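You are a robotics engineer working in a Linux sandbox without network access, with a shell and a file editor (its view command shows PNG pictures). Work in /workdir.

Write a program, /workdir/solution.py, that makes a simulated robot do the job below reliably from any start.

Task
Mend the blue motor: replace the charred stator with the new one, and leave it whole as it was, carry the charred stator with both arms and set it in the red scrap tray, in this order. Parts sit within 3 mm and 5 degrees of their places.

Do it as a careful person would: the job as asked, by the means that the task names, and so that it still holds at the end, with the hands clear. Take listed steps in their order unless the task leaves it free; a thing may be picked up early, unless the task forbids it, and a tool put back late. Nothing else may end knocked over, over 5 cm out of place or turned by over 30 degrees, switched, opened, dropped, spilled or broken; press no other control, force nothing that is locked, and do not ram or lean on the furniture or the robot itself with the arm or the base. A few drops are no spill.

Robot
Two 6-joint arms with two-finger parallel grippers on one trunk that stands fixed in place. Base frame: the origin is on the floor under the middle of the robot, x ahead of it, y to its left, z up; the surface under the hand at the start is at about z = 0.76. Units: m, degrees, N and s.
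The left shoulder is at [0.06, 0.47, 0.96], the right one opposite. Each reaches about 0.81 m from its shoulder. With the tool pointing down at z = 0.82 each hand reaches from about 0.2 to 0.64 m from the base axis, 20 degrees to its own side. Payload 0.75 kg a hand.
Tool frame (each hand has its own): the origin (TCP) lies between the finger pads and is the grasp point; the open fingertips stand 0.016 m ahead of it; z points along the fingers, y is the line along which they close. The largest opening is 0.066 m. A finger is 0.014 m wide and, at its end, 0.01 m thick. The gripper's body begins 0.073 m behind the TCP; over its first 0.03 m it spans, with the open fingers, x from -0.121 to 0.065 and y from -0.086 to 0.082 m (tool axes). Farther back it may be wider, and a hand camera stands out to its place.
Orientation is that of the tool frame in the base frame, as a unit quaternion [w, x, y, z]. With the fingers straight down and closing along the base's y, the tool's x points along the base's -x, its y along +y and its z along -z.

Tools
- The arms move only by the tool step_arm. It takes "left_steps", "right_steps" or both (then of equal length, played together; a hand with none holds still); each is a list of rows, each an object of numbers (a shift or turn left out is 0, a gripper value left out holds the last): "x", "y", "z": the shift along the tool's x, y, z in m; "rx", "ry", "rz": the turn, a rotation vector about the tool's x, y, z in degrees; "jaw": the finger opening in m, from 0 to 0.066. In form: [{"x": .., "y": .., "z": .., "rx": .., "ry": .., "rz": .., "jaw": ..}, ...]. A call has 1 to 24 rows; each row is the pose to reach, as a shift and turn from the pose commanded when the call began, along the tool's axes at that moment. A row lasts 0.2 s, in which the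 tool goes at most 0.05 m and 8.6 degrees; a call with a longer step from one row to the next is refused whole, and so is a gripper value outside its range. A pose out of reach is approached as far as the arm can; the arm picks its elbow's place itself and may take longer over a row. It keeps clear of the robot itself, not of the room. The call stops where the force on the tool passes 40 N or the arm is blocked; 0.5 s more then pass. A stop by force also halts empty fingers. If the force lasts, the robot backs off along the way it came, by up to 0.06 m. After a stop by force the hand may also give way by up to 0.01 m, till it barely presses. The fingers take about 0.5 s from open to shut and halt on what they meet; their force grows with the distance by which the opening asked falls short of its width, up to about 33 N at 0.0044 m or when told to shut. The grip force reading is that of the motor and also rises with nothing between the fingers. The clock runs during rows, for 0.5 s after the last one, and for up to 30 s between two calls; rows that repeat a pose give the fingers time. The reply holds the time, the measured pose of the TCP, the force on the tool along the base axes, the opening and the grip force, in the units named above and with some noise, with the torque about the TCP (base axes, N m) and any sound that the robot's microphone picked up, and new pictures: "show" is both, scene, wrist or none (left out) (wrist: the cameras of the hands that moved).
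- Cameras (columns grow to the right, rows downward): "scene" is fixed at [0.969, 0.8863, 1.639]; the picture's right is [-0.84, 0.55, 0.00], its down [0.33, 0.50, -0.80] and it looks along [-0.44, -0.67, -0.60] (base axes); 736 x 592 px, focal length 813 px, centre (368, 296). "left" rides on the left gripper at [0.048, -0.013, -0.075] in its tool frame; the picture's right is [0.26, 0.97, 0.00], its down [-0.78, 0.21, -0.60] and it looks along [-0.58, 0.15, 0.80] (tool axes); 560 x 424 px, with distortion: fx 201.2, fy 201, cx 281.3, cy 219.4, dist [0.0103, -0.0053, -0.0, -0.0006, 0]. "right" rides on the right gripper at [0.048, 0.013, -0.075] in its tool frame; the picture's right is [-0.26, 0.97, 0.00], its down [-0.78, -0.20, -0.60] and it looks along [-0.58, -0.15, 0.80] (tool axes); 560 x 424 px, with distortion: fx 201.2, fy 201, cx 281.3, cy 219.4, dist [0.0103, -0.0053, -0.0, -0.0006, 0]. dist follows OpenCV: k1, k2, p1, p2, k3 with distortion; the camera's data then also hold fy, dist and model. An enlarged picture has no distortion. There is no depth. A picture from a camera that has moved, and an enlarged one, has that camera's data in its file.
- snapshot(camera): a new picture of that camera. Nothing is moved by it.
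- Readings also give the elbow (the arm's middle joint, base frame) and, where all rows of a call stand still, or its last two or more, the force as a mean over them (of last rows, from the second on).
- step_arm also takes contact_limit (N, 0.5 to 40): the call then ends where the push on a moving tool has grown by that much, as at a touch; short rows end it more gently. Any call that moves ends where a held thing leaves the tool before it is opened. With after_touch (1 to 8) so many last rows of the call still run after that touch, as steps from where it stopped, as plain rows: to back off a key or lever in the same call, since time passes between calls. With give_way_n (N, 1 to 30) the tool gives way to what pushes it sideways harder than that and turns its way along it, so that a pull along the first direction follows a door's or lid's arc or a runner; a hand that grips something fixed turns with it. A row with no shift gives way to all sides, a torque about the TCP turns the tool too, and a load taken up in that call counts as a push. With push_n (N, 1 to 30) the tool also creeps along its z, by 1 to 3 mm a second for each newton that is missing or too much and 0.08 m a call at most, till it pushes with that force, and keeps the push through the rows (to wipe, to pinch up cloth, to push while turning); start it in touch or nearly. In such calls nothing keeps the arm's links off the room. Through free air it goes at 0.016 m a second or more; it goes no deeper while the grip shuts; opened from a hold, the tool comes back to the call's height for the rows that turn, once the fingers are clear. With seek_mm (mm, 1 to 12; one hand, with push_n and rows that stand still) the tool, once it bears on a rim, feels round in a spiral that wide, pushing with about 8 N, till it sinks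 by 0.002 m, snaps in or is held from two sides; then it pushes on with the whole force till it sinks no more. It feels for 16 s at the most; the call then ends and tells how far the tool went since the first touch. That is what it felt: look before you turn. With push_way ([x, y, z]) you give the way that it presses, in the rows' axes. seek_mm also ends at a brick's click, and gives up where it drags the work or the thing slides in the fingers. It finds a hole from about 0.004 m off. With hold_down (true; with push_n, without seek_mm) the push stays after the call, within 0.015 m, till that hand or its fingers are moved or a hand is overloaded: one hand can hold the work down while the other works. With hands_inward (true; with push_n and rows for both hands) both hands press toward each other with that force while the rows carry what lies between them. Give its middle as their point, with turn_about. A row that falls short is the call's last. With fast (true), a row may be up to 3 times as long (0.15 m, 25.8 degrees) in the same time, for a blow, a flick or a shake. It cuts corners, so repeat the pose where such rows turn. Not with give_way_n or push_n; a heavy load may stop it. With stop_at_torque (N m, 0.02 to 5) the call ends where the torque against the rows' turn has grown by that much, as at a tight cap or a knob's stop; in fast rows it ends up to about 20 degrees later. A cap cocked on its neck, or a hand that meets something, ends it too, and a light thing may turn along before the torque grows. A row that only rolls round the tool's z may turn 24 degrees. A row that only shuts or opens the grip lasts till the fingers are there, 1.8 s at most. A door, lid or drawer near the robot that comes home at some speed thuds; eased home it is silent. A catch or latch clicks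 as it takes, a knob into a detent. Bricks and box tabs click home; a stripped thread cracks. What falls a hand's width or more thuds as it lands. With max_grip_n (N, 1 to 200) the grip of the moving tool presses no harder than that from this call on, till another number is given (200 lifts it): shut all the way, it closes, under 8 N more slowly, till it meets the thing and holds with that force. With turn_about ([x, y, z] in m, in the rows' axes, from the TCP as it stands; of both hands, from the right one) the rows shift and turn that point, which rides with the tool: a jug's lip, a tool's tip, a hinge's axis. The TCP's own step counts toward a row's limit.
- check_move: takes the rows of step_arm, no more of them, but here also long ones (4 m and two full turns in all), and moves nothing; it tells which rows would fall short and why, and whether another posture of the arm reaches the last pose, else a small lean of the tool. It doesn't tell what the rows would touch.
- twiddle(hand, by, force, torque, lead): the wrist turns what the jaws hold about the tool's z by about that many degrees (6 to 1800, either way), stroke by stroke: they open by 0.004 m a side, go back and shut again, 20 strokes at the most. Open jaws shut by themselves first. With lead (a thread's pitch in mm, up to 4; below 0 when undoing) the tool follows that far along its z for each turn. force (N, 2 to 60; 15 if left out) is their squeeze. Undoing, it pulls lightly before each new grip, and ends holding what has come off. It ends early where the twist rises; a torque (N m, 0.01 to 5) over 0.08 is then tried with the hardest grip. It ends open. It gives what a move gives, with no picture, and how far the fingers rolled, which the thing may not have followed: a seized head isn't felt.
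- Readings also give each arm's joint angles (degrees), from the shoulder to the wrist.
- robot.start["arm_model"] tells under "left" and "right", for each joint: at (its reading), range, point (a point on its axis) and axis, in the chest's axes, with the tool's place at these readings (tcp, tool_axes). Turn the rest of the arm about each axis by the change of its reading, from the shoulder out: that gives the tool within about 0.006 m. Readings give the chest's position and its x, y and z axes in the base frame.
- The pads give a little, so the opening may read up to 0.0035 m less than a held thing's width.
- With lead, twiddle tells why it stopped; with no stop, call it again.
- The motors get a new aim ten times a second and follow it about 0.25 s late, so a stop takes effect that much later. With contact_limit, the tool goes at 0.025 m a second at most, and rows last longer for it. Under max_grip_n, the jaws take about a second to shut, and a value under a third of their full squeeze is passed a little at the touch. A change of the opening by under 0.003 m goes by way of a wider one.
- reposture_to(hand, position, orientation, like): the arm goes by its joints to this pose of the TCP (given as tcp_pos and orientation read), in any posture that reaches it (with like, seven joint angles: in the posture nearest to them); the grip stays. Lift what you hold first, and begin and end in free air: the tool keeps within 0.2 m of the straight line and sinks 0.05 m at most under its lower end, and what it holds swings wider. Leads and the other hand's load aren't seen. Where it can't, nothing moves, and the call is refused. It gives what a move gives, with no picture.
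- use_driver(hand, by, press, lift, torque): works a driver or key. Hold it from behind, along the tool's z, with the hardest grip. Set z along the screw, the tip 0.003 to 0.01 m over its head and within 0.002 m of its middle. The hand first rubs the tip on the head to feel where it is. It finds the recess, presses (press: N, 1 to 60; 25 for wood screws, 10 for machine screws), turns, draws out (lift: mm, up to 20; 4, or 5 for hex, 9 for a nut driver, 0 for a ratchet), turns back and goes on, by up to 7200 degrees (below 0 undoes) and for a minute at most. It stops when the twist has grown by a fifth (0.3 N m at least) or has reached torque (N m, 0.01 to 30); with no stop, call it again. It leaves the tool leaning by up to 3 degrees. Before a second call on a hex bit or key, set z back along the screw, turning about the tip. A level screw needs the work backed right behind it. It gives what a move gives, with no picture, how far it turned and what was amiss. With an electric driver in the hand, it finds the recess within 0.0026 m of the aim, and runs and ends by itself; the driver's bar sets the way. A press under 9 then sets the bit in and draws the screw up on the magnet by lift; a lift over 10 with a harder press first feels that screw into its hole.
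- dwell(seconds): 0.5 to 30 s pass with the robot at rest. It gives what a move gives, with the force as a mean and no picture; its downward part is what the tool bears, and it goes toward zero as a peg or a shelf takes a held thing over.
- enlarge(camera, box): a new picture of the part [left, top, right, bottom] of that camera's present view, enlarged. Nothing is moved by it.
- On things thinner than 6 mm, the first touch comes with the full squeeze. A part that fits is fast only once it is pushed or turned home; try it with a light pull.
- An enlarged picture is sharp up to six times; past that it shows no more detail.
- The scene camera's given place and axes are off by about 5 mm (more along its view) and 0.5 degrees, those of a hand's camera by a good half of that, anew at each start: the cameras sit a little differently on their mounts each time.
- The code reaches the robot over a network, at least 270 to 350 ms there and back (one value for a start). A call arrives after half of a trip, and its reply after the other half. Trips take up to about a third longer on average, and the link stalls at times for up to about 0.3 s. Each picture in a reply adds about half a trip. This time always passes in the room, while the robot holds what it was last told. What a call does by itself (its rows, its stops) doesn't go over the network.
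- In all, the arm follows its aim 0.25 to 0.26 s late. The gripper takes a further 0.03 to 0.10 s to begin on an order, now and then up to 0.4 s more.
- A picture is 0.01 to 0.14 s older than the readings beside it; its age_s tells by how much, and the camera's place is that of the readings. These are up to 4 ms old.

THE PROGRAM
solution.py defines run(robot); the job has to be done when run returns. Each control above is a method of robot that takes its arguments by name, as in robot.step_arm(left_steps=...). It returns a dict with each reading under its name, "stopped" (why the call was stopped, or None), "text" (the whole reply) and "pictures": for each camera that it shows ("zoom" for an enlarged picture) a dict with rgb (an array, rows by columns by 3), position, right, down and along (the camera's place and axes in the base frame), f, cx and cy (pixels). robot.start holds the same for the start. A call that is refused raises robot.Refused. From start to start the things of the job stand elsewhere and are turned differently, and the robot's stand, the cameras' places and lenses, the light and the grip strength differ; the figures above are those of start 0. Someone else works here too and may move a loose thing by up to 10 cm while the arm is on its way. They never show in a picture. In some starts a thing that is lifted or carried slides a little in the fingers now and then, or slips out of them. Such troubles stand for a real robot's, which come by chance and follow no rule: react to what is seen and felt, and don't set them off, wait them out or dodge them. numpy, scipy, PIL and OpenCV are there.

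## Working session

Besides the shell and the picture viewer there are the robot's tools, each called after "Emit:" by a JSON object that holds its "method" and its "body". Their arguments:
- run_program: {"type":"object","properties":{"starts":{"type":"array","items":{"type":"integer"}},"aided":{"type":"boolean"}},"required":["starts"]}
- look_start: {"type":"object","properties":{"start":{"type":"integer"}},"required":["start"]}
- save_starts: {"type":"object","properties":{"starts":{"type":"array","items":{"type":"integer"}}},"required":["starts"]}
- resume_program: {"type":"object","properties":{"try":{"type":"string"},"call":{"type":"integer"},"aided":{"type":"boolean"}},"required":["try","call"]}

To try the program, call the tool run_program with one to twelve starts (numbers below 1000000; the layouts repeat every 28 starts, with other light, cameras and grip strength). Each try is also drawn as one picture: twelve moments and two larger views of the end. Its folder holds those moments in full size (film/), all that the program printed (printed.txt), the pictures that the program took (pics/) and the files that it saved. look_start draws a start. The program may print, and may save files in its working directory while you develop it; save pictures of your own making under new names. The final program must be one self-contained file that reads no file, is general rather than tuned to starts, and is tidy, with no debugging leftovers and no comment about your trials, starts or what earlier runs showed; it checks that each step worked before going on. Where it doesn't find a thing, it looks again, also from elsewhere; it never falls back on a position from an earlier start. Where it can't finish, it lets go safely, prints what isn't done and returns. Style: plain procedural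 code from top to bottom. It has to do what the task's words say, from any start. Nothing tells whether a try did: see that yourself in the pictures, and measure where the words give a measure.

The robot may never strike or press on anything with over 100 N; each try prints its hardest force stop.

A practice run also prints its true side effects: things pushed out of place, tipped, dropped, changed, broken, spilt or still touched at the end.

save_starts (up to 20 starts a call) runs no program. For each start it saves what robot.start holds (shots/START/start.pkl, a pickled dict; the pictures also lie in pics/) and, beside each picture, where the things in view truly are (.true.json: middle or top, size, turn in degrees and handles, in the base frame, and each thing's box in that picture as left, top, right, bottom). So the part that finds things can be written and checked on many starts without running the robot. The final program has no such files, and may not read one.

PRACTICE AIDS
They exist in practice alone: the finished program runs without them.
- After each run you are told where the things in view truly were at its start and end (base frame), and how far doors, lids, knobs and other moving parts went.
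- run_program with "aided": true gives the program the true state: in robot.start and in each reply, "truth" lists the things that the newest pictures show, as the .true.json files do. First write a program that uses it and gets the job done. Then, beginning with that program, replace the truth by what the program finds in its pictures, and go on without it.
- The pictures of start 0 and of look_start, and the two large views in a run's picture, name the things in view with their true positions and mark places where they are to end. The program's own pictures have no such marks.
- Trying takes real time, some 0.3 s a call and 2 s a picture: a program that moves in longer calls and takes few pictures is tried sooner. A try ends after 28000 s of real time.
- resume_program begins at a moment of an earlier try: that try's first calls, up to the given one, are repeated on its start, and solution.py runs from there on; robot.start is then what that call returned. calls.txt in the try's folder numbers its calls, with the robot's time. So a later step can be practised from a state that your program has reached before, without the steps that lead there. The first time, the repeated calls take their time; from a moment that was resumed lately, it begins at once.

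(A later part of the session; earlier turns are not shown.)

```bash
cd /workdir/dev; ls; wc -l p*.py; cat final.sh mk.sh; cat p6_job.py
```

```text
bias.py
dbg.py
e0.py
e1.py
e10.py
e11.py
e12.py
e13.py
e14.py
e15.py
e16.py
e17.py
e18.py
e19.py
e2.py
e20.py
e21.py
e22.py
e3.py
e4.py
e5.py
e6.py
e7.py
e8.py
e9.py
ed.py
edge.py
f1.py
f2.py
final.sh
flats.py
g1.py
io_.py
jump.py
lg.sh
ls.sh
m1.png
m2.png
merits.py
mk.sh
mont.py
p0_head.py
p1_vision.py
p2_camera.py
p3_motion.py
p4_look.py
p5_hands.py
p6_job.py
pops.py
res.py
restyaw.py
s2.sh
slips.py
st.sh
t1.py
t10.py
t11.py
t12.py
t13.py
t14.py
t15.py
t16.py
t17.py
t2.py
t20.py
t21.py
t3.py
t4.py
t5.py
t6.py
t7.py
t8.py
t9.py
tab.py
vs.py
vt.py
x1.py
x2.py
x3.py
x4.py
x5.py
x6.py
x7.py
x8.py
x9.py
xlib.py
zfit.py
   12 p0_head.py
  423 p1_vision.py
   24 p2_camera.py
  203 p3_motion.py
  202 p4_look.py
  323 p5_hands.py
  455 p6_job.py
   22 pops.py
 1664 total
#!/bin/bash
# clean build: no debug lines
cd /workdir/dev; python3 - <<'P'
import glob,re
parts=[''.join(l for l in open(f) if not l.rstrip().endswith('#D')).strip('\n') for f in sorted(glob.glob('p[0-9]_*.py'))]
open('../solution.py','w').write('\n\n\n'.join(parts)+'\n')
P
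python3 -m py_compile ../solution.py; python3 -m pyflakes ../solution.py 2>/dev/null; wc -l ../solution.py
#!/bin/bash
cd /workdir/dev; cat p[0-9]_*.py dbg.py "$@" > ../solution.py; python3 -m py_compile ../solution.py
# ---------------------------------------------------------------- the job
# Each step looks first and returns True if its work is done; else it works, and is called again to check.


def spot(name, height=BENCH):
    """A working place. Both arms can lift a stator only close to the bench's edge, midway between them."""
    ahead, left = dict(motor=([0.05, 0.045, 0.035], [-0.15, -0.135, -0.125]),
                       rest=([0.165, 0.15, 0.14], [-0.005, 0.012, 0.022]),
                       cover=([0.11, 0.11, 0.11], [-0.38, -0.37, -0.36]),
                       aside=([0.04, 0.035, 0.025], [0.085, 0.105, 0.115]),
                       waiting=([0.035, 0.03, 0.025], [-0.02, -0.02, -0.035]),
                       back=([0.195, 0.19, 0.18], [-0.005, -0.02, -0.065]),
                       tray=([0.07, 0.06, 0.045], [0.185, 0.175, 0.15]))[name]
    edge, edges = world["edge"], [0.388, 0.438, 0.488]
    return np.array([edge + np.interp(edge, edges, ahead), np.interp(edge, edges, left), height])


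def footing(point):
    """The height at which a stator's foot stands at a place."""
    for name, reach, height in (("housing", 0.05, IN_MOTOR), ("rest", 0.03, ON_REST), ("tray", 0.08, IN_TRAY)):
        if name in places and gap(point, places[name][0]) < reach:
            return height
    return BENCH


def find_stator(robot, name):
    if name == "new stator" and "rest" not in places:
        return find(robot, name, ON_REST)
    stator = find(robot, name, footing(places[name][0]))
    return stator if abs(stator[0][2] - footing(stator[0])) < 0.002 else find(robot, name, footing(stator[0]))


def slack():
    """A dragged thing moves by jerks, so each round of a step accepts it a little farther from its place."""
    return 0.002 * world["round"]


def get_bearings(robot):
    """Ties the scene camera to the hands by the new stator, which all three see, and finds the bench's edge."""
    scene_view(robot)
    before = find_stator(robot, "new stator")
    seen = near_shaft(robot, "new stator", {hand: (HIGH_GRIP, False) for hand in BOTH}, [0.05])
    stator = find_stator(robot, "new stator")
    require(gap(stator[0], before[0]) < 0.004, "the new stator has moved")
    view = scene_view(robot, stator[0] + UP * 0.04)
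    shown = fit(view, STATOR, stator, doubt(view, stator, 0.02, 0.015, 0.2, 0))[0][0]
    foot = at_height((seen["left"][0] + seen["right"][0]) / 2, ON_REST)
    require(np.linalg.norm(foot - shown) < 0.06, "the cameras disagree about the new stator")
    world["offset"] = world["offset"] + foot - shown
    places["new stator"] = foot, stator[1]
    stand_by(robot)
    world["edge"] = bench_edge(scene_view(robot))
    print("offset", world["offset"], "edge", world["edge"], [seen[h][0] for h in BOTH])  #D
    return True


def clear_tray(robot):
    """Drags the tray left of the place where the charred stator is set aside."""
    tray = find(robot, "tray", BENCH)
    least = spot("aside")[1] + 0.18 + 0.1 * abs(np.sin(np.radians(wrap(yaw_of(tray), 90))))
    if tray[0][1] > least - 0.006 - slack():
        return True
    drag_tray(robot, np.array([0, least + 0.006 - tray[0][1], 0]))


def push_rest_back(robot):
    """Drags the new stator, on its rest, behind the places where the motor and the charred stator will stand."""
    stator = find_stator(robot, "new stator")
    if gap(stator[0], spot("rest")) < 0.009 + slack():
        return True
    grip_shaft(robot, "new stator", {"left": (LOW_GRIP, False)})
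    homes.setdefault("rest", stator)
    slide(robot, "left", flat(spot("rest") - stator[0]))
    leave_shaft(robot, ["left"])
    places["new stator"] = spot("rest", ON_REST), stator[1]


def pull_cover(robot, load, stator):
    """Pulls straight up until the cover pops off, and then draws it off the stator's shaft."""
    seat = carried(load)
    while carried(load)[2] < ON_MOTOR + 0.014 and not world["loose"]:
        seat = carried(load)
        require(sag(["right"]) < 0.06 and not shift(robot, ["right"], UP * 0.005), "the cover doesn't come off")
        log_glide(load)  #D
    require(world["loose"] or opening("right") > load["width"], "the fingers slid off the cover's hub")
    world["loose"] = True
    turn = places.pop("motor")[1]
    for name, height in (("housing", BENCH), (stator, IN_MOTOR), ("cover", ON_MOTOR)):
        places[name] = at_height(seat, height), turn
    load["name"] = "cover"
    for height in (0.03, 0.06, 0.1, 0.135):
        glide(robot, load, 0.6 * flat(seat - carried(load)) + UP * (ON_MOTOR + height - carried(load)[2]), 0.005)


def park_cover(robot, load):
    hoist(robot, load, ON_MOTOR + 0.13)
    carry(robot, load, spot("cover", ON_MOTOR + 0.135), 0.01, 0.3, 0.01)
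    glide(robot, load, spot("cover", BENCH + 0.04) - carried(load), 0.01)
    lower(robot, load, spot("cover"))
    leave_cover(robot)


def rescue_cover(robot):
    """Picks the cover up from where it has fallen, levels it and lays it aside."""
    cover, pitch = places["cover"], hub_pitch(places["cover"])
    print("rescue", pitch)  #D
    load = take_cover(robot, "cover", pitch, bearing("right", cover[0]))
    glide(robot, load, 0.04 * unit(cover[1][:, 2] + UP))
    hoist(robot, load, ON_MOTOR + 0.12)
    load["turn"] = facing("right", carried(load), pitch)[1]
    glide(robot, load, UP * 0.02)
    hoist(robot, load, ON_MOTOR + 0.135)
    load["turn"] = facing("right", spot("cover"), pitch)[1]
    park_cover(robot, load)


def join_up(stator):
    """From here on the cover, the housing and the stator between them are one thing."""
    places["motor"] = places.pop("cover")
    world["holes"] = yaw_of(places.pop("housing"))
    del places[stator]


def find_cover(robot, stator):
    """The loose cover's pose, or None if it is on the housing, round that stator."""
    if "cover" in places:
        cover = find(robot, "cover", BENCH)
        if not lies_firm(cover) or gap(cover[0], places["housing"][0]) > 0.03:
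            return cover
        join_up(stator)


def open_motor(robot):
    """Drags the motor between the arms, pulls its cover off and lays that aside."""
    cover = find_cover(robot, "charred stator")
    if cover and lies_firm(cover) and gap(cover[0], spot("cover")) < 0.07:
        find(robot, "housing", BENCH)
        return True
    if cover:
        return rescue_cover(robot)
    motor = find(robot, "motor", ON_MOTOR)
    target = spot("motor", ON_MOTOR) + 0.5 * flat(places["new stator"][0] - spot("rest")) + [0.002, 0.005, 0]
    pitch = max(easy_pitch("right", motor[0] + UP * 0.05), easy_pitch("right", target + UP * 0.19))
    load = take_cover(robot, "motor", max(pitch, 10 if world["round"] % 2 else 22), bearing("right", target))
    homes.setdefault("motor", places["motor"])
    relax(robot, ["right"])
    slide(robot, "right", flat(target - carried(load)))
    mark("pop")  #D
    pull_cover(robot, load, "charred stator")
    park_cover(robot, load)


def shift_charred(robot, target, upper, clearance):
    """Carries the charred stator with both hands from where it was just found to a place."""
    load = take_stator(robot, "charred stator", upper)
    mark("gripped")  #D
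    hoist(robot, load, clearance)
    carry(robot, load, at_height(target, clearance))
    lower(robot, load, target)
    leave_shaft(robot, BOTH)


def take_out_charred(robot):
    stator = find_stator(robot, "charred stator")
    if gap(stator[0], spot("aside")) < 0.02:
        return True
    shift_charred(robot, spot("aside"), "right", 0.82)


def feel_for_seat(robot, load):
    """Moves a stator that stands lightly on the rim of its seat round in a small circle, until it drops in."""
    rim, offset = carried(load)[2], np.zeros(3)
    for angle in range(0, 405, 45):
        shift(robot, BOTH, 0.008 * about_z(angle)[:, 0] - offset)
        log_glide(load)  #D
        offset = 0.008 * about_z(angle)[:, 0]
        if carried(load)[2] < rim - 0.0035:
            break
    shift(robot, BOTH, -0.6 * offset)
    return carried(load)[2] < rim - 0.003


def draw_near(robot, load):
    """Drags the rest, by the stator on it, as near as the housing and the charred stator allow."""
    start = carried(load)
    points = [start + [x, y, 0] for x in np.arange(-0.04, 0, 0.002) for y in (0, -0.005, 0.005, -0.01, 0.01)]
    target = next((point for point in points if gap(point, places["housing"][0]) > 0.163
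                   and gap(point, places["charred stator"][0]) > 0.142), start)
    print("draw near", start, target)  #D
    for _ in range(4):
        if carried(load)[0] < target[0] + 0.004:
            break
        glide(robot, load, 0.7 * flat(target - carried(load)) + UP * (0.024 - sag(BOTH)))


def put_in_new(robot):
    """Sets the new stator on its seat at the bottom of the housing."""
    seat = at_height(find(robot, "housing", BENCH)[0], IN_MOTOR)
    stator = find_stator(robot, "new stator")
    if is_seated("new stator"):
        return True
    load = take_stator(robot, "new stator", "left")
    homes.setdefault("rest", stator)
    mark("gripped")  #D
    if "rest" not in places:
        draw_near(robot, load)
        places["rest"] = at_height(carried(load), BENCH), stator[1]
    clearance = 0.824 if gap(stator[0], seat) > 0.01 else 0.78
    hoist(robot, load, clearance)
    carry(robot, load, at_height(seat, clearance))
    mark("over")  #D
    for _ in range(2):
        if lower(robot, load, seat, 0.012, -0.011) < 0.0035 or not feel_for_seat(robot, load):
            break
    lower(robot, load, carried(load) - UP * 0.002, press=0.002)
    leave_shaft(robot, BOTH)


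def twist_to_holes(robot, hand, stator):
    """How far the new stator has to turn for its leads to lie to the housing's holes as the old one's did."""
    view, stator = hand_view(robot, hand), upright(stator[0], yaw_of(places["housing"]))
    stator = fit(view, SEATED, stator, doubt(view, stator, 0.003, 0.003, 0.3, 1))[0]
    housing = on_axis(stator, BENCH - IN_MOTOR), stator[1]
    (holes, holes_clear), (leads, leads_clear) = turn_by_holes(view, HOUSING, housing), turn_by_leads(view, stator)
    print("twist", holes, holes_clear, leads, leads_clear, housing[0] - stator[0]); tr(NEW, BOT)  #D
    require(holes_clear > 1.5 and leads_clear > 0.7, "the stator's leads or the housing's holes don't show")
    return np.clip(wrap(holes - leads), -60, 60)


def turn_new(robot):
    """Turns the new stator on its seat, by its shaft."""
    find(robot, "housing", BENCH)
    hand, stator = "right", find_stator(robot, "new stator")
    pitch, yaw = easy_pitch(hand, stator[0] + UP * 0.14, 0), bearing(hand, stator[0])
    stator = hover_over(robot, "new stator", [0.22], pitch, yaw)
    for _ in range(4):
        settle(robot, {hand: (stator[0] + UP * (0.19 + wider() / 2), pointing(yaw, pitch + 6))}, 0.02, 0.012, OPEN)
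        stator = sight(robot, hand, "new stator", stator)
        twist = twist_to_holes(robot, hand, stator)
        if abs(twist) < 2:
            return True
        turn = pointing(yaw - twist / 2, pitch)
        settle(robot, {hand: (on_axis(stator, 0.16), turn)}, 0.004, jaw=0.04)
        settle(robot, {hand: (on_axis(stator, 0.132) - 0.002 * turn[:, 0], turn)})
        jaws(robot, [hand], 0)
        require(holds_shaft(hand), "the fingers missed the shaft")
        point, turn = true_tool(hand)
        for _ in range(2):
            move(robot, {hand: (point, about_z(twist) @ turn)})
        jaws(robot, [hand], 0.04)


def line_up_cover(robot, load, target, turn):
    """Levels the held cover, turns it like the housing and brings its hub over the shaft, by the scene camera."""
    for _ in range(4):
        foot = carried(load)
        cover, merit = locate(scene_view(robot, foot + UP * 0.02), "cover", (foot, turn), 3, held=True)
        require(merit > 0.58, "the cover isn't seen in the hand")
        load["offset"] = middle(load["hands"]) - at_height(on_axis(cover, 0.038), cover[0][2])
        log_found("cover", cover); print("   hub", carried(load))  #D
        twist = yaw_of(cover) - heading(turn[:, 0])
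        if gap(carried(load), target) < 0.002 and lean_of(cover) < 1.5 and abs(twist) < 1.7:
            return
        load["turn"] = upright(foot, heading(turn[:, 0]))[1] @ cover[1].T @ true_tool("right")[1]
        glide(robot, load, flat(target - carried(load)))


def thread_cover(robot, load, target, turn):
    """Lowers the cover down the shaft to just over a place; tells whether it got there without catching."""
    line_up_cover(robot, load, target, turn)
    return all(lower(robot, load, target + UP * height, stride, press, True) < 0.003
               for height, stride, press in ((0.086, 0.02, 0.002), (0.068, 0.006, 0.002), (0.022, 0.016, 0.008)))


def put_cover_on(robot):
    """Sets the cover on, hole over hole, and presses it until it snaps home. If it catches, it tries another line."""
    hand, housing, cover = "right", find(robot, "housing", BENCH), places["cover"]
    target, twist = at_height(find_stator(robot, "new stator")[0], ON_MOTOR), wrap(yaw_of(housing) - yaw_of(cover), 120)
    pitch = max(easy_pitch(hand, cover[0] + UP * 0.05), easy_pitch(hand, target + UP * 0.19))
    load = take_cover(robot, "cover", pitch, bearing(hand, target) - twist)
    mark("cover gripped")  #D
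    hoist(robot, load, ON_MOTOR + 0.13)
    load["turn"], places["cover"] = about_z(twist) @ load["turn"], (carried(load), housing[1])
    carry(robot, load, target + UP * 0.13, 0.006, 0.3, 0.01)
    glide(robot, load, flat(target - carried(load)) + UP * (target[2] + 0.125 - carried(load)[2]))
    mark("cover over")  #D
    for short in (0.001, -0.002, 0.0035, -0.004):
        if thread_cover(robot, load, target - short * outward(hand, target), housing[1]):
            line_up_cover(robot, load, target, housing[1])
            lower(robot, load, target, 0.01, 0.016)
        print("left over", round(carried(load)[2] - ON_MOTOR, 3))  #D
        if not world["loose"]:
            leave_cover(robot)
            return join_up("new stator")
        shift(robot, [hand], UP * (0.012 - sag([hand])))
        if not 0.025 < carried(load)[2] - ON_MOTOR < 0.066:
            hoist(robot, load, carried(load)[2] + 0.012)
    park_cover(robot, load)


def close_motor(robot):
    """Puts the cover on. Where that goes wrong, lays it aside again and checks the stator before the next try."""
    cover = find_cover(robot, "new stator")
    if not cover:
        motor = find(robot, "motor", ON_MOTOR)
        if not world["loose"] and abs(wrap(yaw_of(motor) - world["holes"], 120)) < 3.8 + 0.2 * world["round"]:
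            return True
        pitch = max(easy_pitch("right", motor[0] + UP * 0.19), 16)
        load = take_cover(robot, "motor", pitch, bearing("right", motor[0]))
        pull_cover(robot, load, "new stator")
        park_cover(robot, load)
    elif lies_firm(cover):
        put_cover_on(robot)
    else:
        rescue_cover(robot)
    if "cover" in places:
        for step in (put_in_new, turn_new):
            see_through(robot, step)


def motor_home(robot):
    """Drags the motor back to where it stood, short of the place where the charred stator is to wait."""
    motor, (home, turn) = find(robot, "motor", ON_MOTOR), homes["motor"]
    away = flat(home - spot("waiting"))
    home = home + unit(away) * np.clip(0.19 - np.linalg.norm(away), 0, 0.025)
    twist = wrap(heading(turn[:, 0]) - yaw_of(motor))
    if gap(motor[0], home) < 0.01 + slack() and abs(twist) < 10:
        return True
    pitch = max(easy_pitch("right", point + UP * 0.05) for point in (home, motor[0]))
    take_cover(robot, "motor", pitch, bearing("right", motor[0]))
    relax(robot, ["right"])
    slide(robot, "right", flat(home - motor[0]), twist)
    leave_cover(robot)
    places["motor"] = home, turn


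def clear_rest(robot):
    """Drags the empty rest back from the place where the charred stator is to wait."""
    rest = find(robot, "rest", BENCH)
    room = np.linalg.norm(np.clip(abs((spot("waiting") - rest[0]) @ rest[1]) - 0.05, 0, 1)) - 0.067
    if room > 0.016 - slack() / 2:
        return True
    drag_empty_rest(robot, spot("back") - rest[0])


def make_way(robot):
    """Carries the charred stator out of the way of the tray."""
    stator = find_stator(robot, "charred stator")
    if gap(stator[0], spot("waiting")) < 0.014 + slack() / 2 and lean_of(stator) < 3:
        return True
    shift_charred(robot, spot("waiting"), "left", 0.79)


def fetch_tray(robot):
    """Drags the tray to where both arms reach into it."""
    tray = find(robot, "tray", BENCH)
    if gap(tray[0], spot("tray")) < 0.012 + slack():
        return True
    drag_tray(robot, spot("tray") - tray[0], -wrap(yaw_of(tray), 90) * 0.7)


def scrap_charred(robot):
    """Carries the charred stator with both arms and sets it in the tray."""
    tray, stator = find(robot, "tray", BENCH), find_stator(robot, "charred stator")
    if gap(stator[0], tray[0]) < 0.045 and lean_of(stator) < 3:
        return True
    shift_charred(robot, at_height(tray[0], IN_TRAY) + tray[1] @ [0.02, -0.012, 0], "right", 0.815)


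def tray_home(robot):
    tray = find(robot, "tray", BENCH)
    home = homes.get("tray", tray)
    twist = wrap(yaw_of(home) - yaw_of(tray), 90)
    if gap(tray[0], home[0]) < 0.02 + slack() and abs(twist) < 15:
        return True
    by = flat(home[0] - tray[0])
    drag_tray(robot, by, twist)
    places["charred stator"] = places["charred stator"][0] + by, places["charred stator"][1]


def rest_home(robot):
    rest, home = find(robot, "rest", BENCH), homes["rest"]
    if gap(rest[0], home[0]) < 0.022 + slack():
        return True
    drag_empty_rest(robot, flat(home[0] - rest[0]))


JOB = [(get_bearings, "finding the new stator"), (clear_tray, "making room beside the tray"),
       (push_rest_back, "making room beside the new stator"), (open_motor, "opening the motor"),
       (take_out_charred, "taking the charred stator out"), (put_in_new, "seating the new stator"),
       (turn_new, "turning the new stator to its place"), (close_motor, "closing the motor"),
       (motor_home, "putting the motor back"), (clear_rest, "making room in front of the stator rest"),
       (make_way, "making way for the tray"), (fetch_tray, "fetching the tray"),
       (scrap_charred, "setting the charred stator in the tray"), (tray_home, "putting the tray back"),
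       (rest_home, "putting the stator rest back")]


def let_go(robot):
    """Sets down what the hands still hold, opens them and draws them back."""
    load, world["load"] = world["load"], None
    if load and load["name"] == "cover" and opening("right") > load["width"] and "stuck" not in load:
        world["load"] = dict(load, stuck=True)
        park_cover(robot, load)
    elif load and any(opening(hand) > load["width"] for hand in load["hands"]):
        if "stuck" in load:
            load["turn"] = in_plane("right", *true_tool("right"))[1]
        seats = [places[name][0] for name in ("housing", "rest") if name in places]
        place = next((seat for seat in seats if gap(seat, carried(load)) < 0.035), carried(load))
        lower(robot, dict(load, width=-1), at_height(place, BENCH), 0.012)
    low = [hand for hand in BOTH if tool(hand)[0][2] < CRUISE - 0.04]
    if low:
        relax(robot, low)
        for hand in low:
            jaws(robot, [hand], min(opening(hand) + 0.02, OPEN))
        move(robot, {hand: (tool(hand)[0] + UP * 0.03 - 0.06 * tool(hand)[1][:, 2], true_tool(hand)[1])
                     for hand in low}, 0.012)


def see_through(robot, step):
    """Repeats a step until it finds its work done; after a mishap it lets go and looks anew."""
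    for number in range(8):
        world["round"] = number
        try:
            if world.pop("mishap", False):
                let_go(robot)
                slant.update(left=np.eye(3), right=np.eye(3))
            mark(step.__name__)  #D
            stand_by(robot)
            if step(robot):
                return True
        except (RuntimeError, robot.Refused) as trouble:
            print(f"Trouble: {trouble}")
            world["mishap"] = True
    return False


def run(robot):
    robot = begin(robot)  #D
    world.update(offset=np.zeros(3), load=None, loose=False)
    note(robot.start)
    for hand in BOTH:
        slant[hand], aim[hand], fingers[hand] = np.eye(3), tool(hand), [(np.zeros(3), 0.75)]
        finger_offset(hand, prepare(robot.start["pictures"][hand]))
    undone, halted = [], False
    for step, words in JOB:
        if halted or not see_through(robot, step):
            undone.append(words)
            halted = halted or step not in (turn_new, tray_home)
    try:
        let_go(robot)
        stand_by(robot)
    except (RuntimeError, robot.Refused) as trouble:
        undone.append(f"taking the hands clear ({trouble})")
    mark("end")  #D
    print(f"Not done: {', '.join(undone)}." if undone else "The motor is mended and the charred stator is in the tray.")
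```

```bash
cd /workdir/dev; cat p0_head.py p2_camera.py p3_motion.py p4_look.py
```

```text
"""Mend the blue fan motor and take the charred stator to the scrap tray with both arms."""
import re

import cv2
import numpy as np
from scipy.ndimage import gaussian_filter1d, minimum_filter1d
from scipy.spatial.transform import Rotation

UP = np.array([0.0, 0.0, 1.0])
BENCH = 0.76
IN_MOTOR, ON_REST, IN_TRAY = 0.765, 0.781, 0.764    # the heights of a stator's foot
ON_MOTOR = 0.796                                    # and of the cover's, when it is home
# ---------------------------------------------------------------- the hands' own fingers in their cameras

def finger_edges(opening):
    """The fingers' outer edges as seen from the hand's camera, in the tool frame."""
    lines = []
    for side in (-1, 1):
        def at(x, y, z):
            return (x + 0.0034, side * (opening / 2 + y), z - 0.0006)
        lines += [(at(-0.0051, 0, 0.016), at(0.0051, 0, 0.016), 3),
                  (at(-0.0051, 0, 0.016), at(-0.0152, 0.0027, -0.014), 1),
                  (at(0.0051, 0.0017, 0.016), at(0.0114, 0.014, -0.014), 1)]
    return dict(circles=[], walls=[], solid=[], lines=lines, paint=[], pitch=0.0015)


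def hide_fingers(view, tool, opening):
    """Marks the part of a hand camera's picture that its own fingers fill."""
    for side in (-1, 1):
        corners = np.array([(-0.0065, -0.001, 0.0175), (0.0065, -0.001, 0.0175), (0.0065, 0.003, 0.0175),
                            (0.013, 0.016, -0.014), (0.016, 0.034, -0.032), (0.012, 0.042, -0.046),
                            (-0.036, 0.005, -0.075), (0.012, 0.004, -0.075), (0, 0.04, -0.075)])
        corners[:, 1] = side * (corners[:, 1] + opening / 2)
        corners[:, 0] += 0.0034
        hull = cv2.convexHull(np.clip(project(view, placed(tool, corners)), -3000, 3000).astype(np.int32))
        cv2.fillConvexPoly(view["clear"], hull, 0)
# ---------------------------------------------------------------- the robot

SHOULDER = {"left": np.array([0.06, 0.47, 0.96]), "right": np.array([0.06, -0.47, 0.96])}
BOTH = ("left", "right")
OPEN = 0.066
CRUISE = 1.02   # the height at which an empty hand clears every part
now = {}        # the robot's newest readings
aim = {}        # by hand: the pose last commanded
fingers = {}    # by hand: the sightings of its own fingers in its camera, each an offset and a merit
slant = {}      # by hand: the rotation, in its own axes, from its orientation as read to its true one
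places = {}     # by name: the pose in which a thing was last seen or left
homes = {}      # by name: the pose in which a thing stood before it was first touched
world = {}      # the bench's edge, the scene camera's data, the load, the step's round, whether the cover is loose


def require(condition, trouble):
    if not condition:
        raise RuntimeError(trouble)


def note(reply):
    """Keeps a reply's readings. The cover pops as it comes off, and snaps as it goes home."""
    now.update(reply)
    for sound in re.findall("pop|snap", " ".join(re.findall("heard:.*", reply["text"]))):
        world["loose"] = sound == "pop"
    log_reply(reply)  #D
    return reply


def tool(hand):
    w, x, y, z = now[hand + "_orientation"]
    return np.array(now[hand + "_tcp_pos"]), Rotation.from_quat([x, y, z, w]).as_matrix()


def true_tool(hand):
    return tool(hand)[0], tool(hand)[1] @ slant[hand]


def opening(hand):
    return now[hand + "_opening"]


def middle(hands):
    return np.mean([tool(hand)[0] for hand in hands], 0)


def sag(hands):
    """How far the hands hang under their commands: the more they bear, the farther."""
    return np.mean([aim[hand][0][2] - tool(hand)[0][2] for hand in hands])


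def pointing(yaw, pitch):
    """Fingers pitched forward from straight down, toward the heading yaw, closing level."""
    return about_z(yaw) @ spin([0, -np.radians(pitch), 0]) @ np.diag([-1.0, 1.0, -1.0])


def outward(hand, point):
    return unit(flat(point - SHOULDER[hand]))


def bearing(hand, point):
    return heading(point - SHOULDER[hand])


def facing(hand, point, pitch):
    """A hand's pose at a point, pitched in its arm's plane."""
    return point, pointing(bearing(hand, point), pitch)


def arm_shape(hand, pose):
    """How far the wrist is from the shoulder, and how much it is bent down, for a hand's pose."""
    wrist = pose[0] - 0.2 * pose[1][:, 2] - SHOULDER[hand]
    span = np.linalg.norm(wrist)
    forearm = 90 + np.degrees(np.arcsin(wrist[2] / span) - np.arccos(min(span / 0.606, 1)))
    return span, forearm - angle_between(pose[1][:, 2], -UP)


def easy_pitch(hand, point, least=5):
    """The steepest pitch with which the arm reaches a point without stretching out, short of a straight wrist."""
    for pitch in range(least, 62):
        span, bend = arm_shape(hand, facing(hand, point, pitch))
        if span < 0.555 or bend < 13:
            break
    return pitch


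def grip_pitch(hand, point, level):
    """The pitch for gripping a shaft at a point: nearly level, the wrist clearly bent up, or else clearly bent down."""
    pitches, bend = (range(76, 85, 2), -8) if level else (range(2, 63, 3), 10.5)
    bends = np.array([arm_shape(hand, facing(hand, at_height(point, 0.89), pitch))[1] for pitch in pitches])
    return np.interp(-bend, -bends, pitches)


def wrist_angles(hand, pose):
    """Pitch (below zero), lean out of the arm's plane, and roll of a hand's pose."""
    return Rotation.from_matrix(facing(hand, pose[0], 0)[1].T @ pose[1]).as_euler("YXZ", degrees=True)


def wrist_pose(hand, point, angles):
    return point, facing(hand, point, 0)[1] @ Rotation.from_euler("YXZ", angles, degrees=True).as_matrix()


def in_plane(hand, point, turn):
    """A hand pitched well forward is yawed into its arm's plane: a nearly straight wrist can't lean out of it."""
    yaw = wrap(bearing(hand, point) - heading(turn[:, 2]))
    return point, about_z(yaw) @ turn if turn[2, 2] > -0.87 and abs(yaw) < 14 else turn


def command(robot, targets, speed, jaw=None, **options):
    """Sends the hands together to commanded poses, at so many m a row; tells why they stopped short."""
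    ends, count = {}, 1
    for hand, target in targets.items():
        ends[hand] = a, b = wrist_angles(hand, aim[hand]), wrist_angles(hand, target)
        turn = np.linalg.norm(b - a) + 1.2 * angle_between(outward(hand, target[0]), outward(hand, aim[hand][0]))
        count = int(np.ceil(max(count, np.linalg.norm(target[0] - aim[hand][0]) / speed, turn / 6.3)))
    steps, paths = {}, {}
    for hand, (a, b) in ends.items():
        start, way = aim[hand][0], targets[hand][0] - aim[hand][0]
        paths[hand] = [wrist_pose(hand, start + part * way, a + part * (b - a))
                       for part in np.arange(min(count, 24) + 1) / count]
        steps[hand + "_steps"] = rows = []
        for pose in paths[hand][1:]:
            by, turn = compose(inverse(aim[hand]), pose)
            rows.append(dict(zip(("x", "y", "z", "rx", "ry", "rz"),
                                 np.r_[by, Rotation.from_matrix(turn).as_rotvec(degrees=True)].tolist())))
        if jaw is not None:
            rows[0]["jaw"] = jaw
    reply = note(robot.step_arm(**steps, **options))
    short = re.search(r"(\w+) hand out of reach.*?row (\d+)", reply["text"])
    for hand, path in paths.items():
        aim[hand] = tool(hand) if reply["stopped"] else path[int(short[2]) - (short[1] == hand) if short else -1]
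    if reply["stopped"] or short or count <= 24:
        return reply["stopped"] or (short and short[0])
    return command(robot, targets, speed, **options)


def move(robot, goals, speed=0.025, **options):
    """Takes the hands to true poses, allowing for how they trail their commands."""
    targets = {}
    for hand, (point, turn) in goals.items():
        here, present = true_tool(hand)
        targets[hand] = in_plane(hand, aim[hand][0] + point - here, turn @ present.T @ aim[hand][1])
    return command(robot, targets, speed, **options)


def settle(robot, goals, tolerance=0.002, speed=0.012, jaw=None):
    """Takes the hands through free air to true poses, and makes up for what they fall short."""
    for _ in range(5):
        move(robot, goals, speed, jaw=jaw)
        require(not now["stopped"], f"a hand met something ({now['stopped']})")
        jaw, miss = None, max(np.linalg.norm(tool(hand)[0] - goals[hand][0]) for hand in goals)
        if miss < tolerance:
            return
    require(miss < tolerance + 0.007, "a hand doesn't get to its place")


def shift(robot, hands, by, speed=0.004):
    """Shifts the hands' commands by a vector."""
    return command(robot, {hand: in_plane(hand, aim[hand][0] + by, aim[hand][1]) for hand in hands}, speed)


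def jaws(robot, hands, width):
    """Opens or shuts the fingers. A stop by force halts them, so the order is then given again."""
    for _ in range(3):
        command(robot, {hand: aim[hand] for hand in hands}, 1, width)
        if not now["stopped"]:
            break


def relax(robot, hands):
    """Takes the strain out of the arms, so that the hands neither push nor pull."""
    command(robot, {hand: in_plane(hand, tool(hand)[0] + UP * 0.005, tool(hand)[1]) for hand in hands}, 0.01)


def travel(robot, hand, pose):
    """Takes an empty hand up, and then across to a place over a pose."""
    point, turn = true_tool(hand)
    if point[2] < CRUISE - 0.04:
        point = flat(point) + UP * CRUISE
        pitch = angle_between(turn[:, 2], -UP)
        if pitch < easy_pitch(hand, point):
            turn = spin(turn[:, 1] * np.radians(pitch - easy_pitch(hand, point))) @ turn
        move(robot, {hand: (point, turn)}, 0.02)
        require(tool(hand)[0][2] > CRUISE - 0.06, "a hand doesn't come up")
    point, turn = in_plane(hand, flat(pose[0]) + UP * max(pose[0][2], CRUISE), pose[1] @ slant[hand].T)
    like = list(now[hand + "_joint angles"][:4]) + [0, float(arm_shape(hand, (point, turn))[1]), 0]
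    try:
        note(robot.reposture_to(hand=hand, position=point.tolist(), like=like,
                                orientation=np.roll(Rotation.from_matrix(turn).as_quat(), 1).tolist()))
        aim[hand] = tool(hand) if now["stopped"] else (point, turn)
    except robot.Refused:
        print("   REFUSED reposture")  #D
        command(robot, {hand: (point, turn)}, 0.02)
        require(np.linalg.norm(tool(hand)[0] - point) < 0.04, "a hand doesn't get to its place")
    require(not now["stopped"], f"a hand met something ({now['stopped']})")


def stand_by(robot):
    """Takes both hands to their own sides, clear of the things and of the scene camera's view."""
    for hand in sorted(BOTH, key=lambda hand: -tool(hand)[0][2]):
        pose = facing(hand, SHOULDER[hand] * [1, 0.75, 1] + [0.28, 0, 0.09], 10)
        if np.linalg.norm(tool(hand)[0] - pose[0]) > 0.04:
            travel(robot, hand, pose)
# ---------------------------------------------------------------- looking

SHAPES = {"motor": MOTOR, "cover": COVER, "housing": HOUSING, "new stator": STATOR, "charred stator": STATOR,
          "rest": REST, "tray": TRAY}


def upright(point, yaw=0.0):
    return point, about_z(yaw)


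def at_height(point, height):
    return flat(point) + UP * height


def gap(a, b):
    return np.linalg.norm(flat(a - b))


def yaw_of(pose):
    return heading(pose[1][:, 0])


def lean_of(pose):
    return angle_between(pose[1][:, 2], UP)


def on_axis(pose, height):
    return pose[0] + height * pose[1][:, 2]


def levelled(pose, axis, pivot):
    """A pose swung about a pivot until its axis is the given one."""
    turn = swing(pose[1][:, 2], axis)
    return pivot + turn @ (pose[0] - pivot), turn @ pose[1]


def merit_of(sighting):
    return sighting[1]


def has_corners(name):
    return "blocks" in SHAPES[name]


def others(name, point):
    """The things that may hide a part, as they stand to it when it is at a point."""
    return [(SHAPES[other], (pose[0] - point, pose[1])) for other, pose in places.items() if other != name]


def is_seated(name):
    """Whether a part was last seen standing in the middle of the housing."""
    return (SHAPES[name] is STATOR and "housing" in places and lean_of(places[name]) < 2
            and gap(places[name][0], places["housing"][0]) < 0.0025)


def scene_view(robot, point=None, half=0.14):
    """The scene camera's picture, or an enlarged one around a point, placed as the hands found it."""
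    if point is None:
        picture = note(robot.snapshot(camera="scene"))["pictures"]["scene"]
        world["camera"] = {key: picture[key] for key in ("position", "right", "down", "along", "f", "cx", "cy")}
        world["corner"] = np.array(picture["rgb"].shape[1::-1])
    else:
        camera, point = world["camera"], point - world["offset"]
        size = camera["f"] * half / ((point - camera["position"]) @ camera["along"]) * np.array([1, 0.8])
        corner = np.clip(project(camera, point) - size, 0, world["corner"] - 2 * size)
        box = [int(x) for x in np.r_[corner, corner + 2 * size]]
        picture = note(robot.enlarge(camera="scene", box=box))["pictures"]["zoom"]
    return prepare(dict(picture, position=picture["position"] + world["offset"]))


def locate(view, name, guess, lean, aim=0, held=False):
    """A part's pose in a picture and its merit. It is at the height of the guess, unless it hangs in the fingers."""
    shape, hiding = SHAPES[name], others(name, guess[0])
    pose, merit = fit(view, shape, guess, doubt(view, guess, 0.012, 0.008, lean, aim, 14 * has_corners(name)), hiding)
    turn, clear = 0, 0
    if name == "new stator":
        turn, clear = turn_by_leads(view, pose, hiding)
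    elif name in ("motor", "cover", "housing"):
        turn, clear = turn_by_holes(view, shape, pose, hiding)
    if aim:
        pose = levelled(pose, UP, view["position"])
    height = np.clip(guess[0][2], pose[0][2] - 0.002, pose[0][2]) if held else guess[0][2]
    ray = on_axis(pose, 0.04) - view["position"]
    point = pose[0] + ray * (height - pose[0][2]) / ray[2]
    return (point, pose[1] @ about_z(turn * (clear > 1.3))), merit


def look_at(robot, name, guess):
    """A part's pose near a guess, upright unless the scene camera plainly shows it leaning, and its merit."""
    view = scene_view(robot, guess[0] + UP * 0.04, 0.2 if name == "tray" else 0.15)
    pose, merit = locate(view, name, guess, 0.2)
    if SHAPES[name] is STATOR and merit < 0.95:
        leaning, better = locate(view, name, guess, 5 if merit > 0.55 else 10)
        if lean_of(leaning) > 3 and better > merit + 0.03:
            return leaning, better
    return pose, merit


def fallen_cover(view, aim):
    """The pose and merit of a cover that has fallen on the open motor."""
    falls = likely_falls(view, places["housing"][0])
    return max((fit(view, COVER, fall, doubt(view, fall, 0.015, 0.012, 8, aim)) for fall in falls), key=merit_of)


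def scene_sightings(robot, name, height):
    """Poses and merits of a part: where it was last, and then wherever the scene camera shows its colours."""
    yaw = yaw_of(places[name]) if name in places else -90
    if name in places:
        yield look_at(robot, name, upright(at_height(places[name][0], height), yaw))
    if name == "cover":
        yield look_at(robot, name, upright(at_height(places["housing"][0], ON_MOTOR), yaw))
    for turn in (0, 30) if has_corners(name) else (0,):
        for guess in likely_places(scene_view(robot), SHAPES[name], height):
            yield look_at(robot, name, upright(guess, yaw + turn))
    if name == "cover":
        yield fallen_cover(scene_view(robot, places["housing"][0] + UP * 0.08, 0.24), 0)


def hand_sightings(robot, name, height):
    """Poses and merits of a part, as each hand's camera shows it from high over its half of the bench."""
    for hand, point in (("right", np.array([0.44, -0.22, 1.11])), ("left", np.array([0.44, 0.17, 1.11]))):
        pose = facing(hand, point, easy_pitch(hand, point))
        travel(robot, hand, pose)
        settle(robot, {hand: pose}, 0.02, 0.02, OPEN)
        view = hand_view(robot, hand)
        stand_by(robot)
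        if name == "cover":
            yield fallen_cover(view, 2)
        for guess in likely_places(view, SHAPES[name], height):
            if gap(guess, point) < 0.27:
                yield locate(view, name, upright(guess, -90), 0.2, 3)


def best_of(name, sightings, best=(None, 0)):
    """The first plain sighting of a part, or else the best one, passing over those of its twin."""
    twins = [pose[0] for other, pose in places.items() if other != name and SHAPES[other] is SHAPES[name]]
    for pose, merit in sightings:
        if merit > best[1] and all(gap(pose[0], twin) > 0.06 for twin in twins):
            best = pose, merit
        if best[1] > 0.93:
            break
    return best


def find(robot, name, height):
    """The pose of a part that stands at a height; the cover may also have fallen on the motor."""
    best = best_of(name, scene_sightings(robot, name, height))
    if best[1] < (0.93 if name == "cover" else 0.72):
        best = best_of(name, hand_sightings(robot, name, height), best)
    require(best[1] > 0.72, f"the {name} isn't seen")
    places[name] = best[0]
    log_found(name, best[0])  #D
    return best[0]


def confirm(robot, name, hands):
    """Looks once more at a part that the hands have just gripped, as someone may have moved it meanwhile."""
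    pose, merit = locate(scene_view(robot, places[name][0] + UP * 0.04), name, places[name], 0.2)
    if merit > 0.72:
        places[name] = pose
    log_found("gripped " + name, places[name])  #D
    require(gap(middle(hands), on_axis(places[name], 0.1)) < 0.03, f"the {name} has been moved")
    return places[name]


def finger_offset(hand, view):
    """How far a hand's fingers lie from where its camera's data put them, by the pictures that show them best."""
    point, turn = tool(hand)
    pose, merit = fit(view, finger_edges(opening(hand)), (point, turn), np.diag([0.003] * 3 + [1e-4] * 3) ** 2)
    fingers[hand].append(((pose[0] - point) @ turn, merit))
    print("   fingers", hand, opening(hand), ((pose[0] - point) @ turn * 1000).round(1), round(merit, 2))  #D
    best = max(map(merit_of, fingers[hand]))
    return np.median([offset for offset, merit in fingers[hand] if merit > best - 0.08], 0)


def hand_view(robot, hand):
    """A new picture from a hand's camera, placed by its own fingers and the hand's true orientation."""
    view = prepare(note(robot.snapshot(camera=hand))["pictures"][hand])
    point, turn = tool(hand)
    error = turn @ slant[hand] @ turn.T
    view["position"] = point + error @ (view["position"] - point - turn @ finger_offset(hand, view))
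    for axis in ("right", "down", "along"):
        view[axis] = error @ view[axis]
    hide_fingers(view, true_tool(hand), opening(hand))
    return view


def sight(robot, hand, name, guess, rough=False):
    """Where a standing part is for this hand; the way its axis shows corrects the hand's slant."""
    view = hand_view(robot, hand)
    shift, rise, turn = (0.02, 0.008, 3) if rough else (0.005, 0.004, 1.5)
    askew = np.sin(np.radians(lean_of(guess)))
    cover = doubt(view, guess, shift, rise + shift * askew, 0.3 + 2 * turn * askew, turn, 4 * has_corners(name))
    shape, hiding = SHAPES[name], others(name, places[name][0])
    if is_seated(name):
        shape, hiding = SEATED, [other for other in hiding if other[0] is not HOUSING]
    pose, merit = fit(view, shape, guess, cover, hiding)
    require(merit > 0.58, f"the {hand} hand doesn't see the {name}")
    slant[hand] = tool(hand)[1].T @ swing(pose[1][:, 2], guess[1][:, 2]) @ true_tool(hand)[1]
    pose = levelled(pose, guess[1][:, 2], tool(hand)[0])
    require(gap(pose[0], places[name][0]) < 0.045, f"the {name} has been moved")
    return pose
```

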